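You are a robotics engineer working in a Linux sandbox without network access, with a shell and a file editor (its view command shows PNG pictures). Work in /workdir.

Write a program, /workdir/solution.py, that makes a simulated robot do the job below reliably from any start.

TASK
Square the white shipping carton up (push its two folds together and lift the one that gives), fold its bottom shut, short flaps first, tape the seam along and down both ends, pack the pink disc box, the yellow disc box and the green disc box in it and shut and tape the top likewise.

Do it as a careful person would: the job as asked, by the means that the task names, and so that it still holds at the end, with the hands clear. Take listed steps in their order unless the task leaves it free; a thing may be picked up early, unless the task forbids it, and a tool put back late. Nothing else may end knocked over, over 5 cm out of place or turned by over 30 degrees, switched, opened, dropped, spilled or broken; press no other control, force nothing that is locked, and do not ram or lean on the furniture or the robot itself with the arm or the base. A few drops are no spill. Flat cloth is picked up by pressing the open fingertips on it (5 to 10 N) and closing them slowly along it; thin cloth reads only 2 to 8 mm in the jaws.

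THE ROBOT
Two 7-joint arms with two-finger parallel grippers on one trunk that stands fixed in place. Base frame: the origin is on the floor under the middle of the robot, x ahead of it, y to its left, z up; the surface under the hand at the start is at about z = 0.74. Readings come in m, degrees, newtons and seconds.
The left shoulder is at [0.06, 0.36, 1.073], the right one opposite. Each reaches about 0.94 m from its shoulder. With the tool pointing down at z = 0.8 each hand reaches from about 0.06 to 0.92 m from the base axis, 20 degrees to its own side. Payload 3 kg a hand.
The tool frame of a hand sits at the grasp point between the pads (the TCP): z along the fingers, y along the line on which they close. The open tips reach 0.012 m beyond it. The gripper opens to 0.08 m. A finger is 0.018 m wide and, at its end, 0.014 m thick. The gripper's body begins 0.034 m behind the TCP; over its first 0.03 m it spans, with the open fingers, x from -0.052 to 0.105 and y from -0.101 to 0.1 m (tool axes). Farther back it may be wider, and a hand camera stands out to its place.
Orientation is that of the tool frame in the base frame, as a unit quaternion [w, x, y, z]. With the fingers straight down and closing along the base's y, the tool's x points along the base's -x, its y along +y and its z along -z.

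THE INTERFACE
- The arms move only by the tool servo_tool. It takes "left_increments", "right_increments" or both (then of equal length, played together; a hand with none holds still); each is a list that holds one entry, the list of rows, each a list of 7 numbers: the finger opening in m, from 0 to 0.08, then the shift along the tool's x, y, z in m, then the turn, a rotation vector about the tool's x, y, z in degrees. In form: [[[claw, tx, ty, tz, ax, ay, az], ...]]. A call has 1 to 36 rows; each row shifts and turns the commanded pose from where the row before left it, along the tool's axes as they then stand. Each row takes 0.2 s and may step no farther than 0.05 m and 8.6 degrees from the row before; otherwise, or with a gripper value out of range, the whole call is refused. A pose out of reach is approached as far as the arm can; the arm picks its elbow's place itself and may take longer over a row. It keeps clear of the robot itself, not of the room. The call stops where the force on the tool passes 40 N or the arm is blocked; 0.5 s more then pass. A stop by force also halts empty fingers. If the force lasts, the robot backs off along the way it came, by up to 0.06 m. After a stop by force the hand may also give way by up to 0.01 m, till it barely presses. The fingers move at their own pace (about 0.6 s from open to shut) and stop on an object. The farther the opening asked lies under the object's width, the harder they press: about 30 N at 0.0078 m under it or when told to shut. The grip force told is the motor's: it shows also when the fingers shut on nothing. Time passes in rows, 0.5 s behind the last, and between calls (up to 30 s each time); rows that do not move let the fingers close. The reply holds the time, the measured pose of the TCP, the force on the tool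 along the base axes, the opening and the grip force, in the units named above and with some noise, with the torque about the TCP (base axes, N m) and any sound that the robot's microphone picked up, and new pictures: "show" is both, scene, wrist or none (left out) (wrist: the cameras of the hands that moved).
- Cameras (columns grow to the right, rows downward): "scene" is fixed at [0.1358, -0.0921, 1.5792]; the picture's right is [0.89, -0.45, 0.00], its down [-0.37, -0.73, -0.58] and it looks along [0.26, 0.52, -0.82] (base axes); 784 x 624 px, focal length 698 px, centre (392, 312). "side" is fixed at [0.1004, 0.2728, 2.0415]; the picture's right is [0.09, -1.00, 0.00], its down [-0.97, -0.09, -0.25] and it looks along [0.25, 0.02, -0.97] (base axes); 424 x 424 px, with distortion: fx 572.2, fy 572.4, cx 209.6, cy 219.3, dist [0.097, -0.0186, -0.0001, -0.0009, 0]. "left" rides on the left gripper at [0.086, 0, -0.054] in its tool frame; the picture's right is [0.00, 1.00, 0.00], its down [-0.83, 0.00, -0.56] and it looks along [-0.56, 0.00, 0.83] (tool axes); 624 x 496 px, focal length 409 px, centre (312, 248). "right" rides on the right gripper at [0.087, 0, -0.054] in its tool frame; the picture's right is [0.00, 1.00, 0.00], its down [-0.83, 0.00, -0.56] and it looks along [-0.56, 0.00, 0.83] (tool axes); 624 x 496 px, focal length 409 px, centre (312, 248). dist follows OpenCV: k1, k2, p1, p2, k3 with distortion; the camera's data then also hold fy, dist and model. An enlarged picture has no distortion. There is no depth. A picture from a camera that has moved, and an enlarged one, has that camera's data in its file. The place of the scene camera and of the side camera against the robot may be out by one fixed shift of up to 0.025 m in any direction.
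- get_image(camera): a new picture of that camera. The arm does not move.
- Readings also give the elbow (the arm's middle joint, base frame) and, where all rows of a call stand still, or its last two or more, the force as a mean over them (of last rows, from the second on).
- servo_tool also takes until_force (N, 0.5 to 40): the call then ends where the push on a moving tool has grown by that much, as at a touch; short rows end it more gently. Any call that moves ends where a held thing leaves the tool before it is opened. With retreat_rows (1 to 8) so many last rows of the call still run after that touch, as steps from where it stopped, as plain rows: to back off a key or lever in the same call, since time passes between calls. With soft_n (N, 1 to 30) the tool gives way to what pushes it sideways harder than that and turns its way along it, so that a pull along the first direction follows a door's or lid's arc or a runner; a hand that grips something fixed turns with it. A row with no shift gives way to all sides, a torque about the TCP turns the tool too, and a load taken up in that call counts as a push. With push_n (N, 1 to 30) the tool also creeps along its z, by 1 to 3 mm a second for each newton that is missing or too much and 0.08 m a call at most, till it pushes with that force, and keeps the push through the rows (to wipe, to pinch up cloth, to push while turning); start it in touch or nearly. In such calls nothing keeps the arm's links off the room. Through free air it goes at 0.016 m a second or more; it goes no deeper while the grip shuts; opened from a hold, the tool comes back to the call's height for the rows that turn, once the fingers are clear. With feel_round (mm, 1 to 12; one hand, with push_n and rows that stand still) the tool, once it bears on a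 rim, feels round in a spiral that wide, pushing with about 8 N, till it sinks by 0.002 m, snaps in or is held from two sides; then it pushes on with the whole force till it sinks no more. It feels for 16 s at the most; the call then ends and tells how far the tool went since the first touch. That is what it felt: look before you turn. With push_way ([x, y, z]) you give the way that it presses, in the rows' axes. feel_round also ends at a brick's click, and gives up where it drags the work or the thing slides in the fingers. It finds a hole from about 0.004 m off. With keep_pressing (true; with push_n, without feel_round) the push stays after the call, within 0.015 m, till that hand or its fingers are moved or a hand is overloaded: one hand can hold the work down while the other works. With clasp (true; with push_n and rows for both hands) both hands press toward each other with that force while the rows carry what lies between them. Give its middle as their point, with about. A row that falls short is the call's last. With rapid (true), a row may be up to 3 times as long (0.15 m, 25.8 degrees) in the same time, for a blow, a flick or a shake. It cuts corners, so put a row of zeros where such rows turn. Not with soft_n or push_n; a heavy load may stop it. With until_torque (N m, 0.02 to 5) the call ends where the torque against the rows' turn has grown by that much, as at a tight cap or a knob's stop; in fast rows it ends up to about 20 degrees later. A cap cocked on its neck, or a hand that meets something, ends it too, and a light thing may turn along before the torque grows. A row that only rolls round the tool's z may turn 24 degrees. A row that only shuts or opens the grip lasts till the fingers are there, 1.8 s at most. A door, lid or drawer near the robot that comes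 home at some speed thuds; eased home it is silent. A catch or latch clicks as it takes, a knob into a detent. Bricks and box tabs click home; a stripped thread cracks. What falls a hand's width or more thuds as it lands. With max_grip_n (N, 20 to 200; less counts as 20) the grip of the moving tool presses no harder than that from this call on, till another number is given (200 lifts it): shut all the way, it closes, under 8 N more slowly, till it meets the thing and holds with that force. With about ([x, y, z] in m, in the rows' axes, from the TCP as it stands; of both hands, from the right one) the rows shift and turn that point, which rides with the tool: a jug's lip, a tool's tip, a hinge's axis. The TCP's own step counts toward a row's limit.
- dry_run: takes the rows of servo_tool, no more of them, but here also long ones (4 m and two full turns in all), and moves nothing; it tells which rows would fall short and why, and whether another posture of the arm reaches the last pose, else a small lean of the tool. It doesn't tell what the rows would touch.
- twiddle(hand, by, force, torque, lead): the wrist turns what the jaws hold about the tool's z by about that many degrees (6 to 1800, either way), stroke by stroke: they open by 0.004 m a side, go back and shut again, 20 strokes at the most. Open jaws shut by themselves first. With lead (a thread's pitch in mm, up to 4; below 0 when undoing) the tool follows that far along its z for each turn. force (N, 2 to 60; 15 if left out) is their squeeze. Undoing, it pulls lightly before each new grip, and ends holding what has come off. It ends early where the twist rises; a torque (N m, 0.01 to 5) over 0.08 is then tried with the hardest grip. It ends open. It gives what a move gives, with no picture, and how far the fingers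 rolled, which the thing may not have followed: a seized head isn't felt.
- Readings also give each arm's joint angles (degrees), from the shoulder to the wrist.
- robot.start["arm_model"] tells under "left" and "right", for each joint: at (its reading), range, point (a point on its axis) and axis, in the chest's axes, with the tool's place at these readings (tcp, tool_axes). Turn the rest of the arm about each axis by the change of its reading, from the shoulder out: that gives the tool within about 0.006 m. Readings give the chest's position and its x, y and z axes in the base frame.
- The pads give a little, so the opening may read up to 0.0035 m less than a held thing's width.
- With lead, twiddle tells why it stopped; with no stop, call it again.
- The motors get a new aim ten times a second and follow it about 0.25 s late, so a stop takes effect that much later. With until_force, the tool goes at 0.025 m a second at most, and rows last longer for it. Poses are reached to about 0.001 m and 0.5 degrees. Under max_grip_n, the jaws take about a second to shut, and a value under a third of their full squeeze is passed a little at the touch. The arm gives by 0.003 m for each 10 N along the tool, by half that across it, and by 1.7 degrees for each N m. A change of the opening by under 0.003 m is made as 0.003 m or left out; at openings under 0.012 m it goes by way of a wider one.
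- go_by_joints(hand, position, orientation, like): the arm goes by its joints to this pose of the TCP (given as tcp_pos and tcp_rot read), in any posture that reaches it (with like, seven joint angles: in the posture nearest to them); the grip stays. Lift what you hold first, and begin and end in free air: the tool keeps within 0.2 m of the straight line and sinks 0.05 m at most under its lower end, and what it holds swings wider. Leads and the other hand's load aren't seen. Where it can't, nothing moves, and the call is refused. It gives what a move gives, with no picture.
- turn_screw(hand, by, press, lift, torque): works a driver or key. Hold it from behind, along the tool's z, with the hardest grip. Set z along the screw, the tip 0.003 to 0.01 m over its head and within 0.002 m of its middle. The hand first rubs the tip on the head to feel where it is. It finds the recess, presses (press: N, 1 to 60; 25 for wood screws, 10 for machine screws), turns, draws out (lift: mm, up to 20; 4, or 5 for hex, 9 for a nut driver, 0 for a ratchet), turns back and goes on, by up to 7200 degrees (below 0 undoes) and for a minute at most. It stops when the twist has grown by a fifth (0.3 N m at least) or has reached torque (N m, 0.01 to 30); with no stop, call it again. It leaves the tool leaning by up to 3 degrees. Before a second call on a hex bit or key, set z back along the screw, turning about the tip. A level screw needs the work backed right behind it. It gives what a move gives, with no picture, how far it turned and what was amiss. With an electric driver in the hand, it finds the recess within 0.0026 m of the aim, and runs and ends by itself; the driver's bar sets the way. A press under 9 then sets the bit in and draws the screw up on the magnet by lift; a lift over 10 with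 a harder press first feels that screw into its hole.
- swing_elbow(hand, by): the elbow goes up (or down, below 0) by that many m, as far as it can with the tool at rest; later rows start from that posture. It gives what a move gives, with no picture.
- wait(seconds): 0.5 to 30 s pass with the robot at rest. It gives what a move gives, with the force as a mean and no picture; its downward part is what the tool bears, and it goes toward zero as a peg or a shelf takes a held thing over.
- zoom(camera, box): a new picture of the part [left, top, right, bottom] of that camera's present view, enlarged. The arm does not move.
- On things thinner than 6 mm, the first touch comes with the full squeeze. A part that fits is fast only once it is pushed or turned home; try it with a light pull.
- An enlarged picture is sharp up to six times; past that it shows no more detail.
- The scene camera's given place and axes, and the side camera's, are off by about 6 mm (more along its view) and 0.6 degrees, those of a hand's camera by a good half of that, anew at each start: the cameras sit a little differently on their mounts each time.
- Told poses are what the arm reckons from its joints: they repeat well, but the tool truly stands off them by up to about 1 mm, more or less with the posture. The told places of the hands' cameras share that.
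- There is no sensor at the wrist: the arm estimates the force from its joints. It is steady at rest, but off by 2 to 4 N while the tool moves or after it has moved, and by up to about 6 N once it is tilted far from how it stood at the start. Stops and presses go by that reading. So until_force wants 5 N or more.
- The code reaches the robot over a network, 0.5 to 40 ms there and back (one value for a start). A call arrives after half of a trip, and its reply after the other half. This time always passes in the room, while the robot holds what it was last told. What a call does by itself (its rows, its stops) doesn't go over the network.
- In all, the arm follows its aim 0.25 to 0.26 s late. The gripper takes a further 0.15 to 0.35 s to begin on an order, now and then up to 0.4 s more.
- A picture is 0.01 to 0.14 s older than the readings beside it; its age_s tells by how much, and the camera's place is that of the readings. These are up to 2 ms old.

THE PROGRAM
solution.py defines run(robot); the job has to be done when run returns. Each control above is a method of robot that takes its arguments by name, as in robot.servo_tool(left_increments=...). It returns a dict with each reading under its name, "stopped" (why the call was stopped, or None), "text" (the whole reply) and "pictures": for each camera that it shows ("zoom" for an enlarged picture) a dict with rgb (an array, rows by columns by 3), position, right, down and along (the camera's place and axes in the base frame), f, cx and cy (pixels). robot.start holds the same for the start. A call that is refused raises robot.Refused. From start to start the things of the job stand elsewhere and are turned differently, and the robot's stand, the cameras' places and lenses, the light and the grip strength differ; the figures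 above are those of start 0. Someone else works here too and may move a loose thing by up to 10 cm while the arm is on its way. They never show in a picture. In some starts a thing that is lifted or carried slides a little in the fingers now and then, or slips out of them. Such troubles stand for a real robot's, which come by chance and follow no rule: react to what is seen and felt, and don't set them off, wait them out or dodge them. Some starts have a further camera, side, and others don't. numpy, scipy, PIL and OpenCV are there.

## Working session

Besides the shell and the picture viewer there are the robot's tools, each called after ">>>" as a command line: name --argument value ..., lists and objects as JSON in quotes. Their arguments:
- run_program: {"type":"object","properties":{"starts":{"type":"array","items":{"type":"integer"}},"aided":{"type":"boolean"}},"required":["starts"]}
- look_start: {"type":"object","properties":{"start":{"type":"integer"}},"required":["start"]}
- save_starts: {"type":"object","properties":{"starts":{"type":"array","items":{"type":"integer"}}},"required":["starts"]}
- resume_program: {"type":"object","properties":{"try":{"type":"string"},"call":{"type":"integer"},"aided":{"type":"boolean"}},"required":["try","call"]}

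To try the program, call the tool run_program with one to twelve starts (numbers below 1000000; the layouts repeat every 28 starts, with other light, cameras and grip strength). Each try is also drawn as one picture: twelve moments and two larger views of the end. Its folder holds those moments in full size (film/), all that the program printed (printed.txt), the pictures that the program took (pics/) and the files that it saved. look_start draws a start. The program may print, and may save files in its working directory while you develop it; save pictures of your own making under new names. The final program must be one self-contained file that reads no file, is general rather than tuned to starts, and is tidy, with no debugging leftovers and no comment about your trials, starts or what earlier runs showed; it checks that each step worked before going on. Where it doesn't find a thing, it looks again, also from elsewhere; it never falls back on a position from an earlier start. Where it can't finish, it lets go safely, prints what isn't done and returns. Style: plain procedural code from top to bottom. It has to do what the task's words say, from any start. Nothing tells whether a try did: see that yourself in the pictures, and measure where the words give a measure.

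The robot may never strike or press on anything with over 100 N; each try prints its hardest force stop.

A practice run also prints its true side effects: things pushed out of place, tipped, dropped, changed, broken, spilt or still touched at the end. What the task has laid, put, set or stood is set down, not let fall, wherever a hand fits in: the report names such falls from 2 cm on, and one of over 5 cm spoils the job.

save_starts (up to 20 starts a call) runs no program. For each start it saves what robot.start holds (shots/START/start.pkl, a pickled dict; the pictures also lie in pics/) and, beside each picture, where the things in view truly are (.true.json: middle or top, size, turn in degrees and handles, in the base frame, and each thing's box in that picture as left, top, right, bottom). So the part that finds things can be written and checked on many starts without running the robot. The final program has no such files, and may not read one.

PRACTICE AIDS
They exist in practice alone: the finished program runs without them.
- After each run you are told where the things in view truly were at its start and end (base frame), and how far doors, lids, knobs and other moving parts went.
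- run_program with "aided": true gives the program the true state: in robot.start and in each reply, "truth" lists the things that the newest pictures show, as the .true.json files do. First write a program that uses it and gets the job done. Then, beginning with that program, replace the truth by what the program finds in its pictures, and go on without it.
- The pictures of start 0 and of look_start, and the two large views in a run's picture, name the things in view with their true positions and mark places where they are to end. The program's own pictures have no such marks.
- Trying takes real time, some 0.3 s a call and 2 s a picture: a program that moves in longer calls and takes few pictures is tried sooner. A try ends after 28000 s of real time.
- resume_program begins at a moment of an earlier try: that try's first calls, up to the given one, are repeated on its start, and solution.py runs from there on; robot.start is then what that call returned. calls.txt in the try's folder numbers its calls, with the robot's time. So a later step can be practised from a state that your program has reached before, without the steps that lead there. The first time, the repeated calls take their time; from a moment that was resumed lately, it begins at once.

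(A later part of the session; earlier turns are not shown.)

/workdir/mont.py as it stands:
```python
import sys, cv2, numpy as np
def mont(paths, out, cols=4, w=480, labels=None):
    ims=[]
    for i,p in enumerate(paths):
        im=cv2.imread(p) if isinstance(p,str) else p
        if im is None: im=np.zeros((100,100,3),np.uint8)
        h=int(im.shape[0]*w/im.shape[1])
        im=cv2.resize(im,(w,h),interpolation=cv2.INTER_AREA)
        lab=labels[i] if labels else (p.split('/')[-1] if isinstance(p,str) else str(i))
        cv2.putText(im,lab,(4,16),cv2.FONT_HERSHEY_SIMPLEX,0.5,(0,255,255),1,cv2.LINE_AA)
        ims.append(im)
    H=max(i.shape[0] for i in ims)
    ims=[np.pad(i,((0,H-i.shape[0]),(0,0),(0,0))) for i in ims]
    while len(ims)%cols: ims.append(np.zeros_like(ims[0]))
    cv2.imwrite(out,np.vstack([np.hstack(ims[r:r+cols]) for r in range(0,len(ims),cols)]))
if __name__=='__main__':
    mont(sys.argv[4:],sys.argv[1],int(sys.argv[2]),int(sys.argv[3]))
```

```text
truly, at the start (base frame, m): white shipping carton middle [0.549, 0.255, 0.741], turned -78.0 degrees; disc box middle [0.474, 0.536, 0.778], turned 153.0 degrees; white shipping carton inside top [0.505, 0.246, 0.813], turned -78.0 degrees; disc box middle [0.683, 0.506, 0.778], turned 26.0 degrees; disc box middle [0.577, 0.438, 0.778], turned 83.0 degrees; white shipping carton right wall middle [0.583, 0.089, 0.744], turned to 2.0 degrees (shut 90.0, open 0.0); red tape gun middle [0.572, -0.142, 0.769], turned -6.0 degrees; white shipping carton right bottom flap middle [0.503, 0.072, 0.744], turned to -0.0 degrees (shut 90.0, open 0.0); white shipping carton back wall middle [0.577, 0.118, 0.75], turned to 178.0 degrees (shut 90.0, open 0.0); white shipping carton back bottom flap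 middle [0.494, 0.101, 0.75], turned to 0.0 degrees (shut 90.0, open 0.0); white shipping carton right top flap middle [0.664, 0.106, 0.744], turned to -0.0 degrees (shut 90.0, open 0.0); white shipping carton back top flap middle [0.661, 0.136, 0.75], turned to 0.0 degrees (shut 90.0, open 0.0); white shipping carton front bottom flap middle [0.465, 0.238, 0.741], turned to 0.0 degrees (shut 90.0, open 0.0); white shipping carton front top flap middle [0.632, 0.273, 0.741], turned to 0.0 degrees (shut 90.0, open 0.0); white shipping carton left wall middle [0.542, 0.285, 0.747], turned to 2.0 degrees (shut 90.0, open 0.0); white shipping carton left bottom flap middle [0.462, 0.268, 0.747], turned to 0.0 degrees (shut 90.0, open 0.0)
truly, at the end (base frame, m): white shipping carton middle [0.533, 0.195, 0.791], turned 8.0 degrees; white shipping carton inside top [0.542, 0.124, 0.747], turned 8.0 degrees; white shipping carton back top flap middle [0.547, 0.089, 0.841], turned to 90.1 degrees (shut 90.0, open 0.0); white shipping carton left top flap middle [0.476, 0.116, 0.838], turned to 90.0 degrees (shut 90.0, open 0.0); white shipping carton front top flap middle [0.537, 0.16, 0.841], turned to 90.3 degrees (shut 90.0, open 0.0); white shipping carton back wall middle [0.551, 0.053, 0.791], turned to 90.1 degrees (shut 90.0, open 0.0); white shipping carton right top flap middle [0.608, 0.133, 0.838], turned to 90.0 degrees (shut 90.0, open 0.0); white shipping carton left wall middle [0.441, 0.111, 0.791], turned to 89.9 degrees (shut 90.0, open 0.0)
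truly, parts that move: white shipping carton right wall turns from 90 (shut) to 0 (open) degrees: 2 at the start, 2 to 131.4 on the way, 89.9 at the end; white shipping carton right bottom flap turns from 90 (shut) to 0 (open) degrees: -0 at the start, -0 to 107.3 on the way, 89.7 at the end; white shipping carton back wall turns from 90 (shut) to 0 (open) degrees: 178 at the start, 48.6 to 178 on the way, 90.1 at the end; white shipping carton back bottom flap turns from 90 (shut) to 0 (open) degrees: 0 at the start, -1.9 to 90.3 on the way, 90 at the end; white shipping carton right top flap turns from 90 (shut) to 0 (open) degrees: -0 at the start, -0 to 99.5 on the way, 90 at the end; white shipping carton back top flap turns from 90 (shut) to 0 (open) degrees: 0 at the start, -106 to 90.3 on the way, 90.1 at the end; white shipping carton front bottom flap turns from 90 (shut) to 0 (open) degrees: 0 at the start, -1.5 to 90.3 on the way, 90 at the end; white shipping carton front top flap turns from 90 (shut) to 0 (open) degrees: 0 at the start, -107.3 to 90.3 on the way, 90.3 at the end
The carton is packed and taped.

start 130: the program ran to its end; ended at 1016 s after 423 calls; force stops 1, the hardest at 40 N; side effects: none; picture: runs/121_start130/film.png
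truly, at the start (base frame, m): white shipping carton middle [0.476, 0.154, 0.741], turned -89.0 degrees; disc box middle [0.497, 0.436, 0.778], turned 177.0 degrees; white shipping carton inside top [0.432, 0.154, 0.813], turned -89.0 degrees; disc box middle [0.681, 0.275, 0.778], turned 54.0 degrees; disc box middle [0.627, 0.382, 0.778], turned 134.0 degrees; white shipping carton back top flap middle [0.563, 0.015, 0.75], turned to 0.0 degrees (shut 90.0, open 0.0); white shipping carton right top flap middle [0.56, -0.015, 0.744], turned to -0.0 degrees (shut 90.0, open 0.0); white shipping carton front top flap middle [0.562, 0.155, 0.741], turned to 0.0 degrees (shut 90.0, open 0.0); white shipping carton back wall middle [0.478, 0.014, 0.75], turned to 178.0 degrees (shut 90.0, open 0.0); leaflet middle [0.896, 0.142, 0.873], turned -87.0 degrees; white shipping carton left top flap middle [0.558, 0.185, 0.747], turned to 0.0 degrees (shut 90.0, open 0.0); white shipping carton right wall middle [0.478, -0.016, 0.744], turned to 2.0 degrees (shut 90.0, open 0.0); red tape gun middle [0.637, -0.222, 0.769], turned 5.0 degrees; white shipping carton left wall middle [0.476, 0.184, 0.747], turned to 2.0 degrees (shut 90.0, open 0.0); white shipping carton back bottom flap middle [0.392, 0.013, 0.75], turned to 0.0 degrees (shut 90.0, open 0.0); white shipping carton right bottom flap middle [0.396, -0.017, 0.744], turned to -0.0 degrees (shut 90.0, open 0.0)
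truly, at the end (base frame, m): white shipping carton middle [0.527, 0.146, 0.791], turned -1.0 degrees; disc box middle [0.572, 0.1, 0.784], turned -1.0 degrees; white shipping carton inside top [0.525, 0.075, 0.747], turned -1.0 degrees; disc box middle [0.571, 0.044, 0.784], turned 179.0 degrees; disc box middle [0.476, 0.102, 0.784], turned -1.0 degrees; white shipping carton back top flap middle [0.524, 0.039, 0.841], turned to 90.1 degrees (shut 90.0, open 0.0); white shipping carton left top flap middle [0.459, 0.076, 0.838], turned to 90.0 degrees (shut 90.0, open 0.0); white shipping carton front top flap middle [0.526, 0.111, 0.841], turned to 90.3 degrees (shut 90.0, open 0.0); white shipping carton back wall middle [0.523, 0.003, 0.791], turned to 90.2 degrees (shut 90.0, open 0.0); white shipping carton right top flap middle [0.591, 0.073, 0.838], turned to 90.0 degrees (shut 90.0, open 0.0)
truly, parts that move: white shipping carton back top flap turns from 90 (shut) to 0 (open) degrees: 0 at the start, -106.8 to 90.3 on the way, 90.1 at the end; white shipping carton right top flap turns from 90 (shut) to 0 (open) degrees: -0 at the start, -0 to 101.2 on the way, 90 at the end; white shipping carton front top flap turns from 90 (shut) to 0 (open) degrees: 0 at the start, -106.5 to 90.3 on the way, 90.3 at the end; white shipping carton back wall turns from 90 (shut) to 0 (open) degrees: 178 at the start, 48.5 to 178 on the way, 90.2 at the end; white shipping carton left top flap turns from 90 (shut) to 0 (open) degrees: 0 at the start, 0 to 101.8 on the way, 90 at the end; white shipping carton right wall turns from 90 (shut) to 0 (open) degrees: 2 at the start, 2 to 131.5 on the way, 89.8 at the end; white shipping carton left wall turns from 90 (shut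) to 0 (open) degrees: 2 at the start, 2 to 131.5 on the way, 89.8 at the end; white shipping carton back bottom flap turns from 90 (shut) to 0 (open) degrees: 0 at the start, -1.6 to 90.4 on the way, 90 at the end
Trouble while trying to pack the yellow box: a move was stopped: stopped in row 1 (left hand): the force on the tool passed its limit at 40 N (the readings are from after the stop); the commanded pose is now the measured one.
It has not worked to pack the yellow box.
The carton is packed and taped.

start 131: the program ran to its end; ended at 1169 s after 483 calls; force stops 0; side effects: none; picture: runs/121_start131/film.png
truly, at the start (base frame, m): white shipping carton middle [0.67, 0.271, 0.741], turned -88.0 degrees; disc box middle [0.423, 0.41, 0.778], turned -77.0 degrees; white shipping carton inside top [0.625, 0.27, 0.813], turned -88.0 degrees; disc box middle [0.602, 0.495, 0.778], turned -4.0 degrees; disc box middle [0.714, 0.44, 0.778], turned -45.0 degrees; red tape gun middle [0.611, -0.105, 0.769], turned 31.0 degrees; white shipping carton right bottom flap middle [0.593, 0.099, 0.744], turned to -0.0 degrees (shut 90.0, open 0.0); white shipping carton back bottom flap middle [0.588, 0.129, 0.75], turned to 0.0 degrees (shut 90.0, open 0.0); white shipping carton right wall middle [0.675, 0.101, 0.744], turned to 2.0 degrees (shut 90.0, open 0.0); white shipping carton back wall middle [0.674, 0.131, 0.75], turned to 178.0 degrees (shut 90.0, open 0.0); white shipping carton left bottom flap middle [0.587, 0.299, 0.747], turned to 0.0 degrees (shut 90.0, open 0.0); white shipping carton right top flap middle [0.757, 0.103, 0.744], turned to -0.0 degrees (shut 90.0, open 0.0); white shipping carton back top flap middle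 [0.759, 0.133, 0.75], turned to 0.0 degrees (shut 90.0, open 0.0); white shipping carton front bottom flap middle [0.585, 0.269, 0.741], turned to 0.0 degrees (shut 90.0, open 0.0)
truly, at the end (base frame, m): white shipping carton middle [0.541, 0.196, 0.791], turned -1.0 degrees; disc box middle [0.586, 0.147, 0.784], turned 178.0 degrees; white shipping carton inside top [0.54, 0.124, 0.747], turned -1.0 degrees; disc box middle [0.586, 0.096, 0.784], turned 179.0 degrees; disc box middle [0.494, 0.151, 0.784], turned 179.0 degrees; white shipping carton back top flap middle [0.539, 0.088, 0.841], turned to 90.1 degrees (shut 90.0, open 0.0); white shipping carton left top flap middle [0.474, 0.125, 0.838], turned to 90.0 degrees (shut 90.0, open 0.0); white shipping carton front top flap middle [0.541, 0.16, 0.841], turned to 90.3 degrees (shut 90.0, open 0.0); white shipping carton back wall middle [0.539, 0.052, 0.791], turned to 90.2 degrees (shut 90.0, open 0.0); white shipping carton right top flap middle [0.606, 0.123, 0.838], turned to 90.0 degrees (shut 90.0, open 0.0); white shipping carton left wall middle [0.438, 0.126, 0.791], turned to 89.8 degrees (shut 90.0, open 0.0)
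truly, parts that move: white shipping carton right bottom flap turns from 90 (shut) to 0 (open) degrees: -0 at the start, -0 to 107.9 on the way, 89.7 at the end; white shipping carton back bottom flap turns from 90 (shut) to 0 (open) degrees: 0 at the start, -1.8 to 90.3 on the way, 90 at the end; white shipping carton right wall turns from 90 (shut) to 0 (open) degrees: 2 at the start, 2 to 131.3 on the way, 89.8 at the end; white shipping carton back wall turns from 90 (shut) to 0 (open) degrees: 178 at the start, 48.7 to 178 on the way, 90.2 at the end; white shipping carton left bottom flap turns from 90 (shut) to 0 (open) degrees: 0 at the start, 0 to 108.2 on the way, 89.7 at the end; white shipping carton right top flap turns from 90 (shut) to 0 (open) degrees: -0 at the start, -0 to 101.6 on the way, 90 at the end; white shipping carton back top flap turns from 90 (shut) to 0 (open) degrees: 0 at the start, -106.6 to 90.3 on the way, 90.1 at the end; white shipping carton front bottom flap turns from 90 (shut) to 0 (open) degrees: 0 at the start, -1.5 to 90.3 on the way, 90 at the end
The carton is packed and taped.

start 132: the program ran to its end; ended at 1127 s after 460 calls; force stops 0; side effects: none; picture: runs/121_start132/film.png
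truly, at the start (base frame, m): white shipping carton middle [0.628, 0.222, 0.741], turned -106.0 degrees; disc box middle [0.623, 0.484, 0.778], turned 180.0 degrees; white shipping carton inside top [0.585, 0.234, 0.813], turned -106.0 degrees; disc box middle [0.6, 0.392, 0.778], turned 64.0 degrees; disc box middle [0.497, 0.466, 0.778], turned -161.0 degrees; white shipping carton back bottom flap middle [0.508, 0.111, 0.75], turned to 0.0 degrees (shut 90.0, open 0.0); white shipping carton right bottom flap middle [0.503, 0.081, 0.744], turned to -0.0 degrees (shut 90.0, open 0.0); white shipping carton back wall middle [0.59, 0.087, 0.75], turned to 178.0 degrees (shut 90.0, open 0.0); white shipping carton right wall middle [0.582, 0.058, 0.744], turned to 2.0 degrees (shut 90.0, open 0.0); red tape gun middle [0.565, -0.098, 0.769], turned 9.0 degrees; white shipping carton back top flap middle [0.672, 0.064, 0.75], turned to 0.0 degrees (shut 90.0, open 0.0); white shipping carton front bottom flap middle [0.546, 0.245, 0.741], turned to 0.0 degrees (shut 90.0, open 0.0); white shipping carton left bottom flap middle [0.558, 0.273, 0.747], turned to 0.0 degrees (shut 90.0, open 0.0); white shipping carton left wall middle [0.637, 0.251, 0.747], turned to 2.0 degrees (shut 90.0, open 0.0); white shipping carton front top flap middle [0.711, 0.198, 0.741], turned to 0.0 degrees (shut 90.0, open 0.0)
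truly, at the end (base frame, m): white shipping carton middle [0.543, 0.198, 0.791], turned 2.0 degrees; disc box middle [0.59, 0.155, 0.784], turned -178.0 degrees; white shipping carton inside top [0.545, 0.126, 0.747], turned 2.0 degrees; disc box middle [0.594, 0.099, 0.784], turned 1.0 degrees; disc box middle [0.495, 0.152, 0.784], turned -177.0 degrees; white shipping carton back top flap middle [0.546, 0.09, 0.841], turned to 90.1 degrees (shut 90.0, open 0.0); white shipping carton front top flap middle [0.544, 0.162, 0.841], turned to 90.3 degrees (shut 90.0, open 0.0); white shipping carton left top flap middle [0.479, 0.124, 0.838], turned to 90.0 degrees (shut 90.0, open 0.0); white shipping carton back wall middle [0.548, 0.055, 0.791], turned to 90.2 degrees (shut 90.0, open 0.0); white shipping carton right top flap middle [0.611, 0.128, 0.838], turned to 90.0 degrees (shut 90.0, open 0.0); white shipping carton left wall middle [0.444, 0.123, 0.791], turned to 89.8 degrees (shut 90.0, open 0.0)
truly, parts that move: white shipping carton back bottom flap turns from 90 (shut) to 0 (open) degrees: 0 at the start, -1.8 to 90.3 on the way, 90 at the end; white shipping carton right bottom flap turns from 90 (shut) to 0 (open) degrees: -0 at the start, -0 to 107 on the way, 89.7 at the end; white shipping carton back wall turns from 90 (shut) to 0 (open) degrees: 178 at the start, 48.6 to 178 on the way, 90.2 at the end; white shipping carton right wall turns from 90 (shut) to 0 (open) degrees: 2 at the start, 2 to 131.4 on the way, 89.8 at the end; white shipping carton back top flap turns from 90 (shut) to 0 (open) degrees: 0 at the start, -106.6 to 90.3 on the way, 90.1 at the end; white shipping carton front bottom flap turns from 90 (shut) to 0 (open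) degrees: 0 at the start, -1.5 to 90.3 on the way, 90 at the end; white shipping carton left bottom flap turns from 90 (shut) to 0 (open) degrees: 0 at the start, 0 to 108.2 on the way, 89.7 at the end; white shipping carton left wall turns from 90 (shut) to 0 (open) degrees: 2 at the start, 2 to 131.4 on the way, 89.8 at the end
The carton is packed and taped.

start 133: the program ran to its end; ended at 1007 s after 413 calls; force stops 0; side effects: none; picture: runs/121_start133/film.png
truly, at the start (base frame, m): white shipping carton middle [0.464, 0.237, 0.741], turned -85.0 degrees; disc box middle [0.412, 0.399, 0.778], turned 88.0 degrees; white shipping carton inside top [0.419, 0.233, 0.813], turned -85.0 degrees; disc box middle [0.66, 0.368, 0.778], turned 168.0 degrees; disc box middle [0.569, 0.447, 0.778], turned -41.0 degrees; white shipping carton back wall middle [0.476, 0.098, 0.75], turned to 178.0 degrees (shut 90.0, open 0.0); white shipping carton right wall middle [0.478, 0.068, 0.744], turned to 2.0 degrees (shut 90.0, open 0.0); white shipping carton right top flap middle [0.56, 0.075, 0.744], turned to -0.0 degrees (shut 90.0, open 0.0); white shipping carton back top flap middle [0.561, 0.105, 0.75], turned to 0.0 degrees (shut 90.0, open 0.0); white shipping carton right bottom flap middle [0.396, 0.061, 0.744], turned to -0.0 degrees (shut 90.0, open 0.0); white shipping carton back bottom flap middle [0.39, 0.09, 0.75], turned to 0.0 degrees (shut 90.0, open 0.0); red tape gun middle [0.56, -0.163, 0.769], turned 9.0 degrees; white shipping carton front top flap middle [0.549, 0.244, 0.741], turned to 0.0 degrees (shut 90.0, open 0.0); white shipping carton front bottom flap middle [0.378, 0.23, 0.741], turned to 0.0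 degrees (shut 90.0, open 0.0); white shipping carton left wall middle [0.461, 0.267, 0.747], turned to 2.0 degrees (shut 90.0, open 0.0); white shipping carton left top flap middle [0.543, 0.274, 0.747], turned to 0.0 degrees (shut 90.0, open 0.0)
truly, at the end (base frame, m): white shipping carton middle [0.521, 0.165, 0.791], turned 1.0 degrees; disc box middle [0.564, 0.12, 0.784], turned -180.0 degrees; white shipping carton inside top [0.521, 0.094, 0.747], turned 1.0 degrees; disc box middle [0.566, 0.065, 0.784], turned 180.0 degrees; disc box middle [0.476, 0.121, 0.784], turned 1.0 degrees; white shipping carton back top flap middle [0.522, 0.058, 0.841], turned to 90.1 degrees (shut 90.0, open 0.0); white shipping carton left top flap middle [0.455, 0.093, 0.838], turned to 90.0 degrees (shut 90.0, open 0.0); white shipping carton front top flap middle [0.521, 0.13, 0.841], turned to 90.3 degrees (shut 90.0, open 0.0); white shipping carton back wall middle [0.522, 0.022, 0.791], turned to 90.2 degrees (shut 90.0, open 0.0); white shipping carton right top flap middle [0.588, 0.095, 0.838], turned to 90.0 degrees (shut 90.0, open 0.0); white shipping carton left wall middle [0.42, 0.093, 0.791], turned to 89.8 degrees (shut 90.0, open 0.0)
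truly, parts that move: white shipping carton back wall turns from 90 (shut) to 0 (open) degrees: 178 at the start, 47.9 to 178 on the way, 90.2 at the end; white shipping carton right wall turns from 90 (shut) to 0 (open) degrees: 2 at the start, 2 to 132.1 on the way, 89.8 at the end; white shipping carton right top flap turns from 90 (shut) to 0 (open) degrees: -0 at the start, -0 to 101.8 on the way, 90 at the end; white shipping carton back top flap turns from 90 (shut) to 0 (open) degrees: 0 at the start, -107.6 to 90.4 on the way, 90.1 at the end; white shipping carton right bottom flap turns from 90 (shut) to 0 (open) degrees: -0 at the start, -0 to 108.4 on the way, 89.7 at the end; white shipping carton back bottom flap turns from 90 (shut) to 0 (open) degrees: 0 at the start, -1.5 to 90.3 on the way, 90 at the end; white shipping carton front top flap turns from 90 (shut) to 0 (open) degrees: 0 at the start, -107.3 to 90.3 on the way, 90.3 at the end; white shipping carton front bottom flap turns from 90 (shut) to 0 (open) degrees: 0 at the start, -1.5 to 90.3 on the way, 90 at the end
The carton is packed and taped.

start 137: the program ran to its end; ended at 1269 s after 542 calls; force stops 0; side effects: none; picture: runs/121_start137/film.png
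truly, at the start (base frame, m): white shipping carton middle [0.755, -0.305, 0.741], turned -120.0 degrees; disc box middle [0.811, -0.024, 0.778], turned 73.0 degrees; white shipping carton inside top [0.717, -0.282, 0.813], turned -120.0 degrees; disc box middle [0.766, -0.11, 0.778], turned 147.0 degrees; disc box middle [0.906, -0.153, 0.778], turned -31.0 degrees; white shipping carton back bottom flap middle [0.611, -0.383, 0.75], turned to 0.0 degrees (shut 90.0, open 0.0); white shipping carton right bottom flap middle [0.599, -0.411, 0.744], turned to -0.0 degrees (shut 90.0, open 0.0); red tape gun middle [0.435, -0.573, 0.769], turned -38.0 degrees; white shipping carton right wall middle [0.67, -0.452, 0.744], turned to 2.0 degrees (shut 90.0, open 0.0); white shipping carton back wall middle [0.685, -0.426, 0.75], turned to 178.0 degrees (shut 90.0, open 0.0); white shipping carton front bottom flap middle [0.681, -0.262, 0.741], turned to 0.0 degrees (shut 90.0, open 0.0); white shipping carton right top flap middle [0.741, -0.493, 0.744], turned to -0.0 degrees (shut 90.0, open 0.0); white shipping carton back top flap middle [0.759, -0.469, 0.75], turned to 0.0 degrees (shut 90.0, open 0.0); white shipping carton left bottom flap middle [0.7, -0.238, 0.747], turned to 0.0 degrees (shut 90.0, open 0.0); white shipping carton left wall middle [0.77, -0.279, 0.747], turned to 2.0 degrees (shut 90.0, open 0.0); white shipping carton front top flap middle [0.829, -0.348, 0.741], turned to 0.0 degrees (shut 90.0, open 0.0)
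truly, at the end (base frame, m): white shipping carton middle [0.618, -0.212, 0.791], turned -6.0 degrees; disc box middle [0.663, -0.261, 0.784], turned -6.0 degrees; white shipping carton inside top [0.611, -0.283, 0.747], turned -6.0 degrees; disc box middle [0.656, -0.314, 0.784], turned -6.0 degrees; disc box middle [0.568, -0.25, 0.784], turned 174.0 degrees; white shipping carton front top flap middle [0.614, -0.247, 0.841], turned to 90.3 degrees (shut 90.0, open 0.0); white shipping carton left top flap middle [0.548, -0.275, 0.838], turned to 89.9 degrees (shut 90.0, open 0.0); white shipping carton back top flap middle [0.613, -0.319, 0.841], turned to 90.1 degrees (shut 90.0, open 0.0); white shipping carton right top flap middle [0.679, -0.292, 0.838], turned to 89.9 degrees (shut 90.0, open 0.0); white shipping carton back wall middle [0.61, -0.355, 0.791], turned to 92.6 degrees (shut 90.0, open 0.0); white shipping carton left wall middle [0.513, -0.273, 0.791], turned to 87.4 degrees (shut 90.0, open 0.0)
truly, parts that move: white shipping carton back bottom flap turns from 90 (shut) to 0 (open) degrees: 0 at the start, -1.8 to 90.3 on the way, 90 at the end; white shipping carton right bottom flap turns from 90 (shut) to 0 (open) degrees: -0 at the start, -0 to 107.3 on the way, 89.7 at the end; white shipping carton right wall turns from 90 (shut) to 0 (open) degrees: 2 at the start, 2 to 131.3 on the way, 87.4 at the end; white shipping carton back wall turns from 90 (shut) to 0 (open) degrees: 178 at the start, 48.7 to 178 on the way, 92.6 at the end; white shipping carton front bottom flap turns from 90 (shut) to 0 (open) degrees: 0 at the start, -1.5 to 90.3 on the way, 90 at the end; white shipping carton right top flap turns from 90 (shut)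 to 0 (open) degrees: -0 at the start, -0 to 101.8 on the way, 89.9 at the end; white shipping carton back top flap turns from 90 (shut) to 0 (open) degrees: 0 at the start, -109.6 to 90.3 on the way, 90.1 at the end; white shipping carton left bottom flap turns from 90 (shut) to 0 (open) degrees: 0 at the start, 0 to 111.9 on the way, 89.7 at the end
The carton is packed and taped.
```

View /workdir/runs/121_start129/film.png

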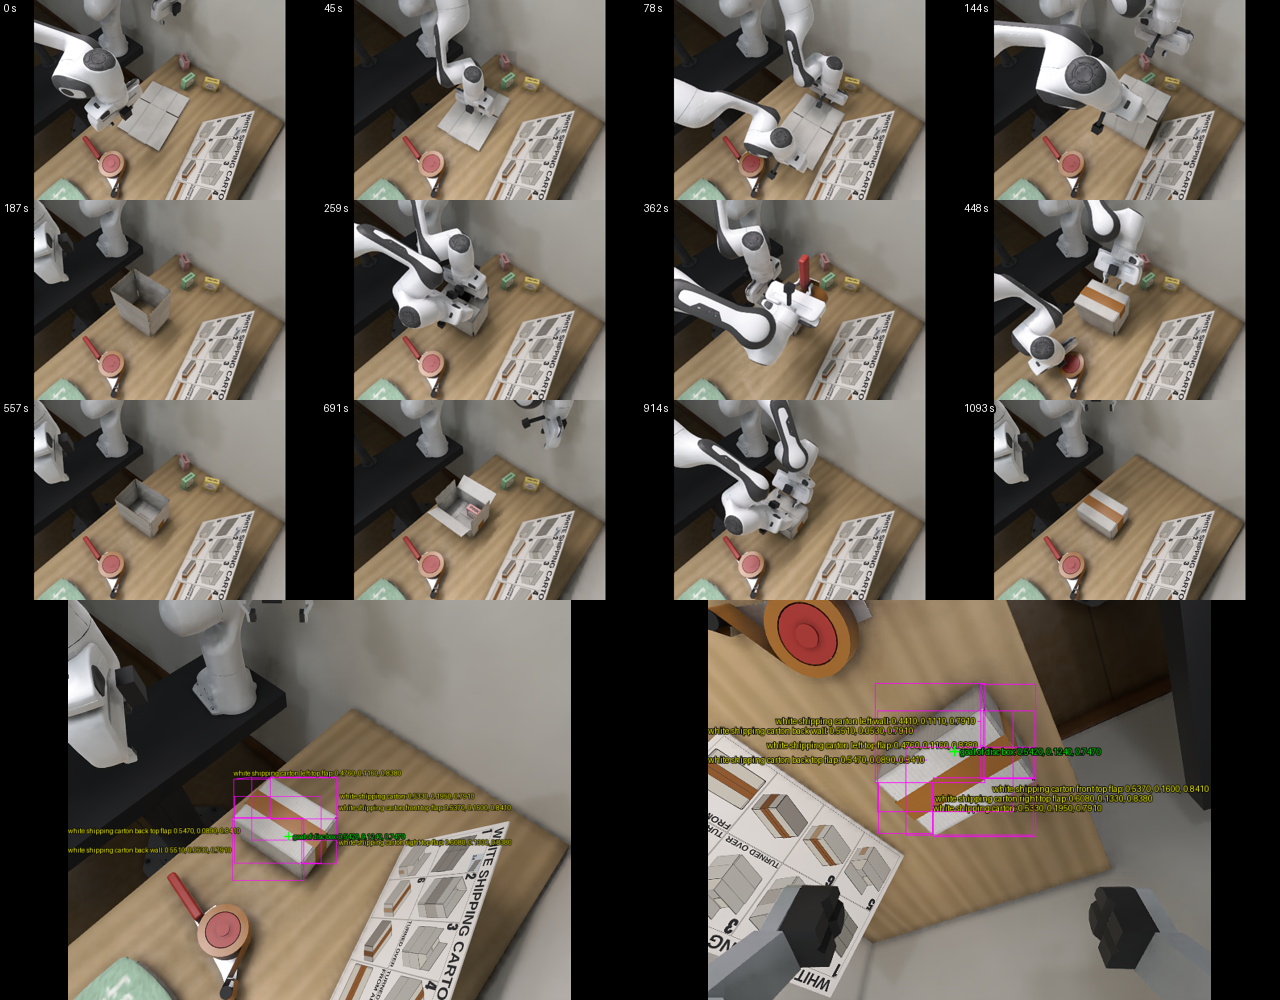

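```bash
cd /workdir; for s in 126 130; do echo == $s; ls runs/121_start$s/pics | grep png | tr '\n' ' '; echo; done; ls runs/121_start130/film; sed -n 270,330p runs/121_start130/calls.txt | tr '\n' ';'
```

```text
== 126
000_left.png 000_right.png 000_scene.png 000_side.png 001_left.png 002_right.png 003_scene.png 008_left.png 009_right.png 013_left.png 014_right.png 026_left.png 027_right.png 033_left.png 034_right.png 053_left.png 054_right.png 058_left.png 059_right.png 074_left.png 075_right.png 082_left.png 083_right.png 094_left.png 095_right.png 102_left.png 103_right.png 120_left.png 121_right.png 122_left.png 123_right.png 129_left.png 133_right.png 201_left.png 202_right.png 205_left.png 225_left.png 226_right.png 229_left.png 230_right.png 243_left.png 244_right.png 248_left.png 249_right.png 258_left.png 259_right.png 262_left.png 264_left.png 266_left.png 274_right.png 281_left.png 282_right.png 285_left.png 288_left.png 292_left.png 294_left.png 319_left.png 320_right.png 323_left.png 326_left.png 329_left.png 331_left.png 334_left.png 349_left.png 352_left.png 354_left.png 357_left.png 366_right.png 374_left.png 375_right.png 378_left.png 381_left.png 383_left.png 392_right.png 400_left.png 401_right.png 407_left.png 408_right.png 419_left.png 420_right.png 427_left.png 428_right.png 445_left.png 446_right.png 447_left.png 448_right.png 453_left.png 457_right.png 514_left.png 515_right.png 519_left.png 
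== 130
000_left.png 000_right.png 000_scene.png 000_side.png 001_left.png 002_right.png 003_scene.png 009_left.png 010_right.png 017_left.png 018_right.png 039_left.png 040_right.png 045_left.png 046_right.png 060_left.png 061_right.png 067_left.png 068_right.png 080_left.png 081_right.png 085_left.png 086_right.png 103_left.png 104_right.png 105_left.png 106_right.png 113_left.png 117_right.png 182_left.png 183_right.png 188_left.png 208_left.png 209_right.png 212_left.png 213_right.png 225_left.png 226_right.png 230_left.png 231_right.png 240_left.png 241_right.png 245_left.png 249_left.png 251_left.png 260_right.png 269_left.png 270_right.png 274_left.png 276_left.png 278_left.png 293_left.png 294_right.png 297_left.png 300_left.png 303_left.png 305_left.png 314_right.png 322_left.png 323_right.png 326_left.png 328_left.png 330_left.png 339_right.png 346_left.png 347_right.png 353_left.png 354_right.png 365_left.png 366_right.png 372_left.png 373_right.png 391_left.png 392_right.png 393_left.png 394_right.png 400_left.png 404_right.png 462_left.png 463_right.png 466_left.png 
00_0s.png
01_34s.png
02_105s.png
03_138s.png
04_189s.png
05_255s.png
06_342s.png
07_428s.png
08_532s.png
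09_657s.png
10_858s.png
11_1016s.png
270 645.7 s servo_tool;271 647.6 s servo_tool;272 649.3 s servo_tool;273 653.6 s servo_tool;274 657.4 s servo_tool;275 658.5 s servo_tool;276 660.2 s servo_tool;277 660.2 s get_image;278 667.8 s servo_tool;279 669.5 s servo_tool;280 672.2 s servo_tool;281 673.8 s servo_tool;282 675.1 s servo_tool;283 677.1 s servo_tool;284 678.0 s servo_tool;285 678.0 s get_image;286 678.0 s get_image;287 680.6 s servo_tool;288 682.6 s servo_tool;289 682.6 s get_image;290 685.4 s servo_tool;291 685.4 s get_image;292 687.7 s servo_tool;293 687.8 s get_image;294 688.7 s servo_tool;295 689.6 s servo_tool;296 691.5 s servo_tool;297 693.2 s servo_tool;298 697.5 s servo_tool;299 701.5 s servo_tool;300 703.2 s servo_tool;301 703.3 s get_image;302 711.2 s servo_tool;303 712.9 s servo_tool;304 715.6 s servo_tool;305 717.1 s servo_tool;306 718.5 s servo_tool;307 722.3 s servo_tool;308 722.3 s get_image;309 722.3 s get_image;310 728.5 s go_by_joints;311 729.9 s servo_tool;312 732.3 s servo_tool;313 733.6 s servo_tool;314 733.7 s get_image;315 733.7 s get_image;316 736.5 s servo_tool;317 742.0 s servo_tool;318 762.6 s wait;319 766.3 s servo_tool;320 768.0 s servo_tool;321 769.7 s servo_tool;322 771.2 s servo_tool;323 772.1 s servo_tool;324 774.3 s servo_tool;325 774.3 s get_image;326 774.3 s get_image;327 779.9 s go_by_joints;328 780.6 s servo_tool;329 782.5 s go_by_joints;330 783.2 s servo_tool;
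```

```bash
cd /workdir && P=runs/121_start130/pics; Q=runs/121_start126/pics; python3 mont.py v/a.png 4 420 $P/274_left.png $P/276_left.png $P/278_left.png $P/293_left.png $P/297_left.png $P/300_left.png $P/303_left.png $P/305_left.png $Q/285_left.png $Q/288_left.png $Q/292_left.png $Q/294_left.png $Q/323_left.png $Q/329_left.png $Q/331_left.png $Q/334_left.png; for f in $P/276_left $P/278_left $P/303_left $P/305_left $Q/292_left $Q/294_left $Q/331_left $Q/334_left; do echo $f; cat $f.json | cut -c1-150; echo; done; sed -n 250,270p runs/121_start130/calls.txt | tr '\n' ';'; echo;  sed -n 265,335p runs/121_start126/calls.txt | tr '\n' ';'
```

```text
runs/121_start130/pics/276_left
{"position": [0.7384, 0.3519, 1.1469], "right": [0.8011, -0.5986, -0.0035], "down": [-0.4915, -0.6612, 0.5669], "along": [-0.3415, -0.4524, -0.8239], 

runs/121_start130/pics/278_left
{"position": [0.7376, 0.3516, 0.9235], "right": [0.803, -0.596, -0.0024], "down": [-0.4905, -0.6629, 0.5657], "along": [-0.3387, -0.4531, -0.8246], "f

runs/121_start130/pics/303_left
{"position": [0.7359, 0.3524, 1.1488], "right": [0.8082, -0.5889, -0.0034], "down": [-0.486, -0.6702, 0.5609], "along": [-0.3326, -0.4517, -0.8278], "

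runs/121_start130/pics/305_left
{"position": [0.7364, 0.3531, 0.9245], "right": [0.808, -0.5891, -0.004], "down": [-0.4858, -0.6701, 0.5612], "along": [-0.3332, -0.4515, -0.8277], "f

runs/121_start126/pics/292_left
{"position": [0.6218, 0.4277, 1.1485], "right": [-0.9659, -0.2589, 0.0032], "down": [-0.2118, 0.7973, 0.5652], "along": [-0.1489, 0.5452, -0.825], "f"

runs/121_start126/pics/294_left
{"position": [0.6211, 0.428, 0.9243], "right": [-0.966, -0.2582, -0.0031], "down": [-0.2148, 0.7967, 0.565], "along": [-0.1434, 0.5465, -0.8251], "f":

runs/121_start126/pics/331_left
{"position": [0.6217, 0.4288, 1.1481], "right": [-0.9645, -0.2639, 0.0032], "down": [-0.2174, 0.801, 0.5579], "along": [-0.1498, 0.5374, -0.8299], "f"

runs/121_start126/pics/334_left
{"position": [0.6219, 0.4275, 0.925], "right": [-0.9656, -0.2602, 0.0033], "down": [-0.2124, 0.7956, 0.5673], "along": [-0.1503, 0.5471, -0.8235], "f"

250 616.7 s servo_tool;251 618.4 s servo_tool;252 622.3 s servo_tool;253 623.0 s servo_tool;254 624.6 s servo_tool;255 627.0 s servo_tool;256 627.9 s servo_tool;257 627.9 s get_image;258 627.9 s get_image;259 630.6 s servo_tool;260 632.9 s servo_tool;261 632.9 s get_image;262 633.7 s servo_tool;263 636.2 s servo_tool;264 636.2 s get_image;265 640.7 s servo_tool;266 642.4 s servo_tool;267 642.4 s get_image;268 644.7 s servo_tool;269 644.8 s get_image;270 645.7 s servo_tool;
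265 655.1 s servo_tool;266 655.8 s servo_tool;267 657.3 s servo_tool;268 658.2 s servo_tool;269 658.9 s servo_tool;270 660.4 s servo_tool;271 661.3 s servo_tool;272 662.0 s servo_tool;273 663.7 s servo_tool;274 664.6 s servo_tool;275 666.1 s wait;276 667.8 s servo_tool;277 669.5 s servo_tool;278 673.0 s servo_tool;279 673.7 s servo_tool;280 675.4 s servo_tool;281 680.2 s servo_tool;282 681.1 s servo_tool;283 681.1 s get_image;284 681.1 s get_image;285 683.7 s servo_tool;286 685.9 s servo_tool;287 685.9 s get_image;288 686.6 s servo_tool;289 689.9 s servo_tool;290 689.9 s get_image;291 691.1 s servo_tool;292 692.7 s servo_tool;293 692.7 s get_image;294 708.0 s servo_tool;295 708.0 s get_image;296 710.3 s servo_tool;297 711.2 s servo_tool;298 711.2 s get_image;299 712.2 s servo_tool;300 713.8 s servo_tool;301 714.7 s servo_tool;302 715.4 s servo_tool;303 717.3 s servo_tool;304 719.0 s servo_tool;305 721.3 s servo_tool;306 722.8 s servo_tool;307 724.3 s servo_tool;308 725.1 s servo_tool;309 726.8 s servo_tool;310 730.1 s servo_tool;311 731.0 s servo_tool;312 731.1 s get_image;313 732.0 s servo_tool;314 732.8 s servo_tool;315 732.8 s get_image;316 738.6 s servo_tool;317 738.6 s get_image;318 741.0 s servo_tool;319 741.9 s servo_tool;320 741.9 s get_image;321 742.8 s servo_tool;322 744.7 s servo_tool;323 746.4 s servo_tool;324 750.7 s servo_tool;325 755.5 s servo_tool;326 756.5 s servo_tool;327 758.1 s servo_tool;328 758.1 s get_image;329 766.1 s servo_tool;330 767.8 s servo_tool;331 770.5 s servo_tool;332 772.0 s servo_tool;333 773.9 s servo_tool;334 775.8 s servo_tool;335 776.7 s servo_tool;
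```

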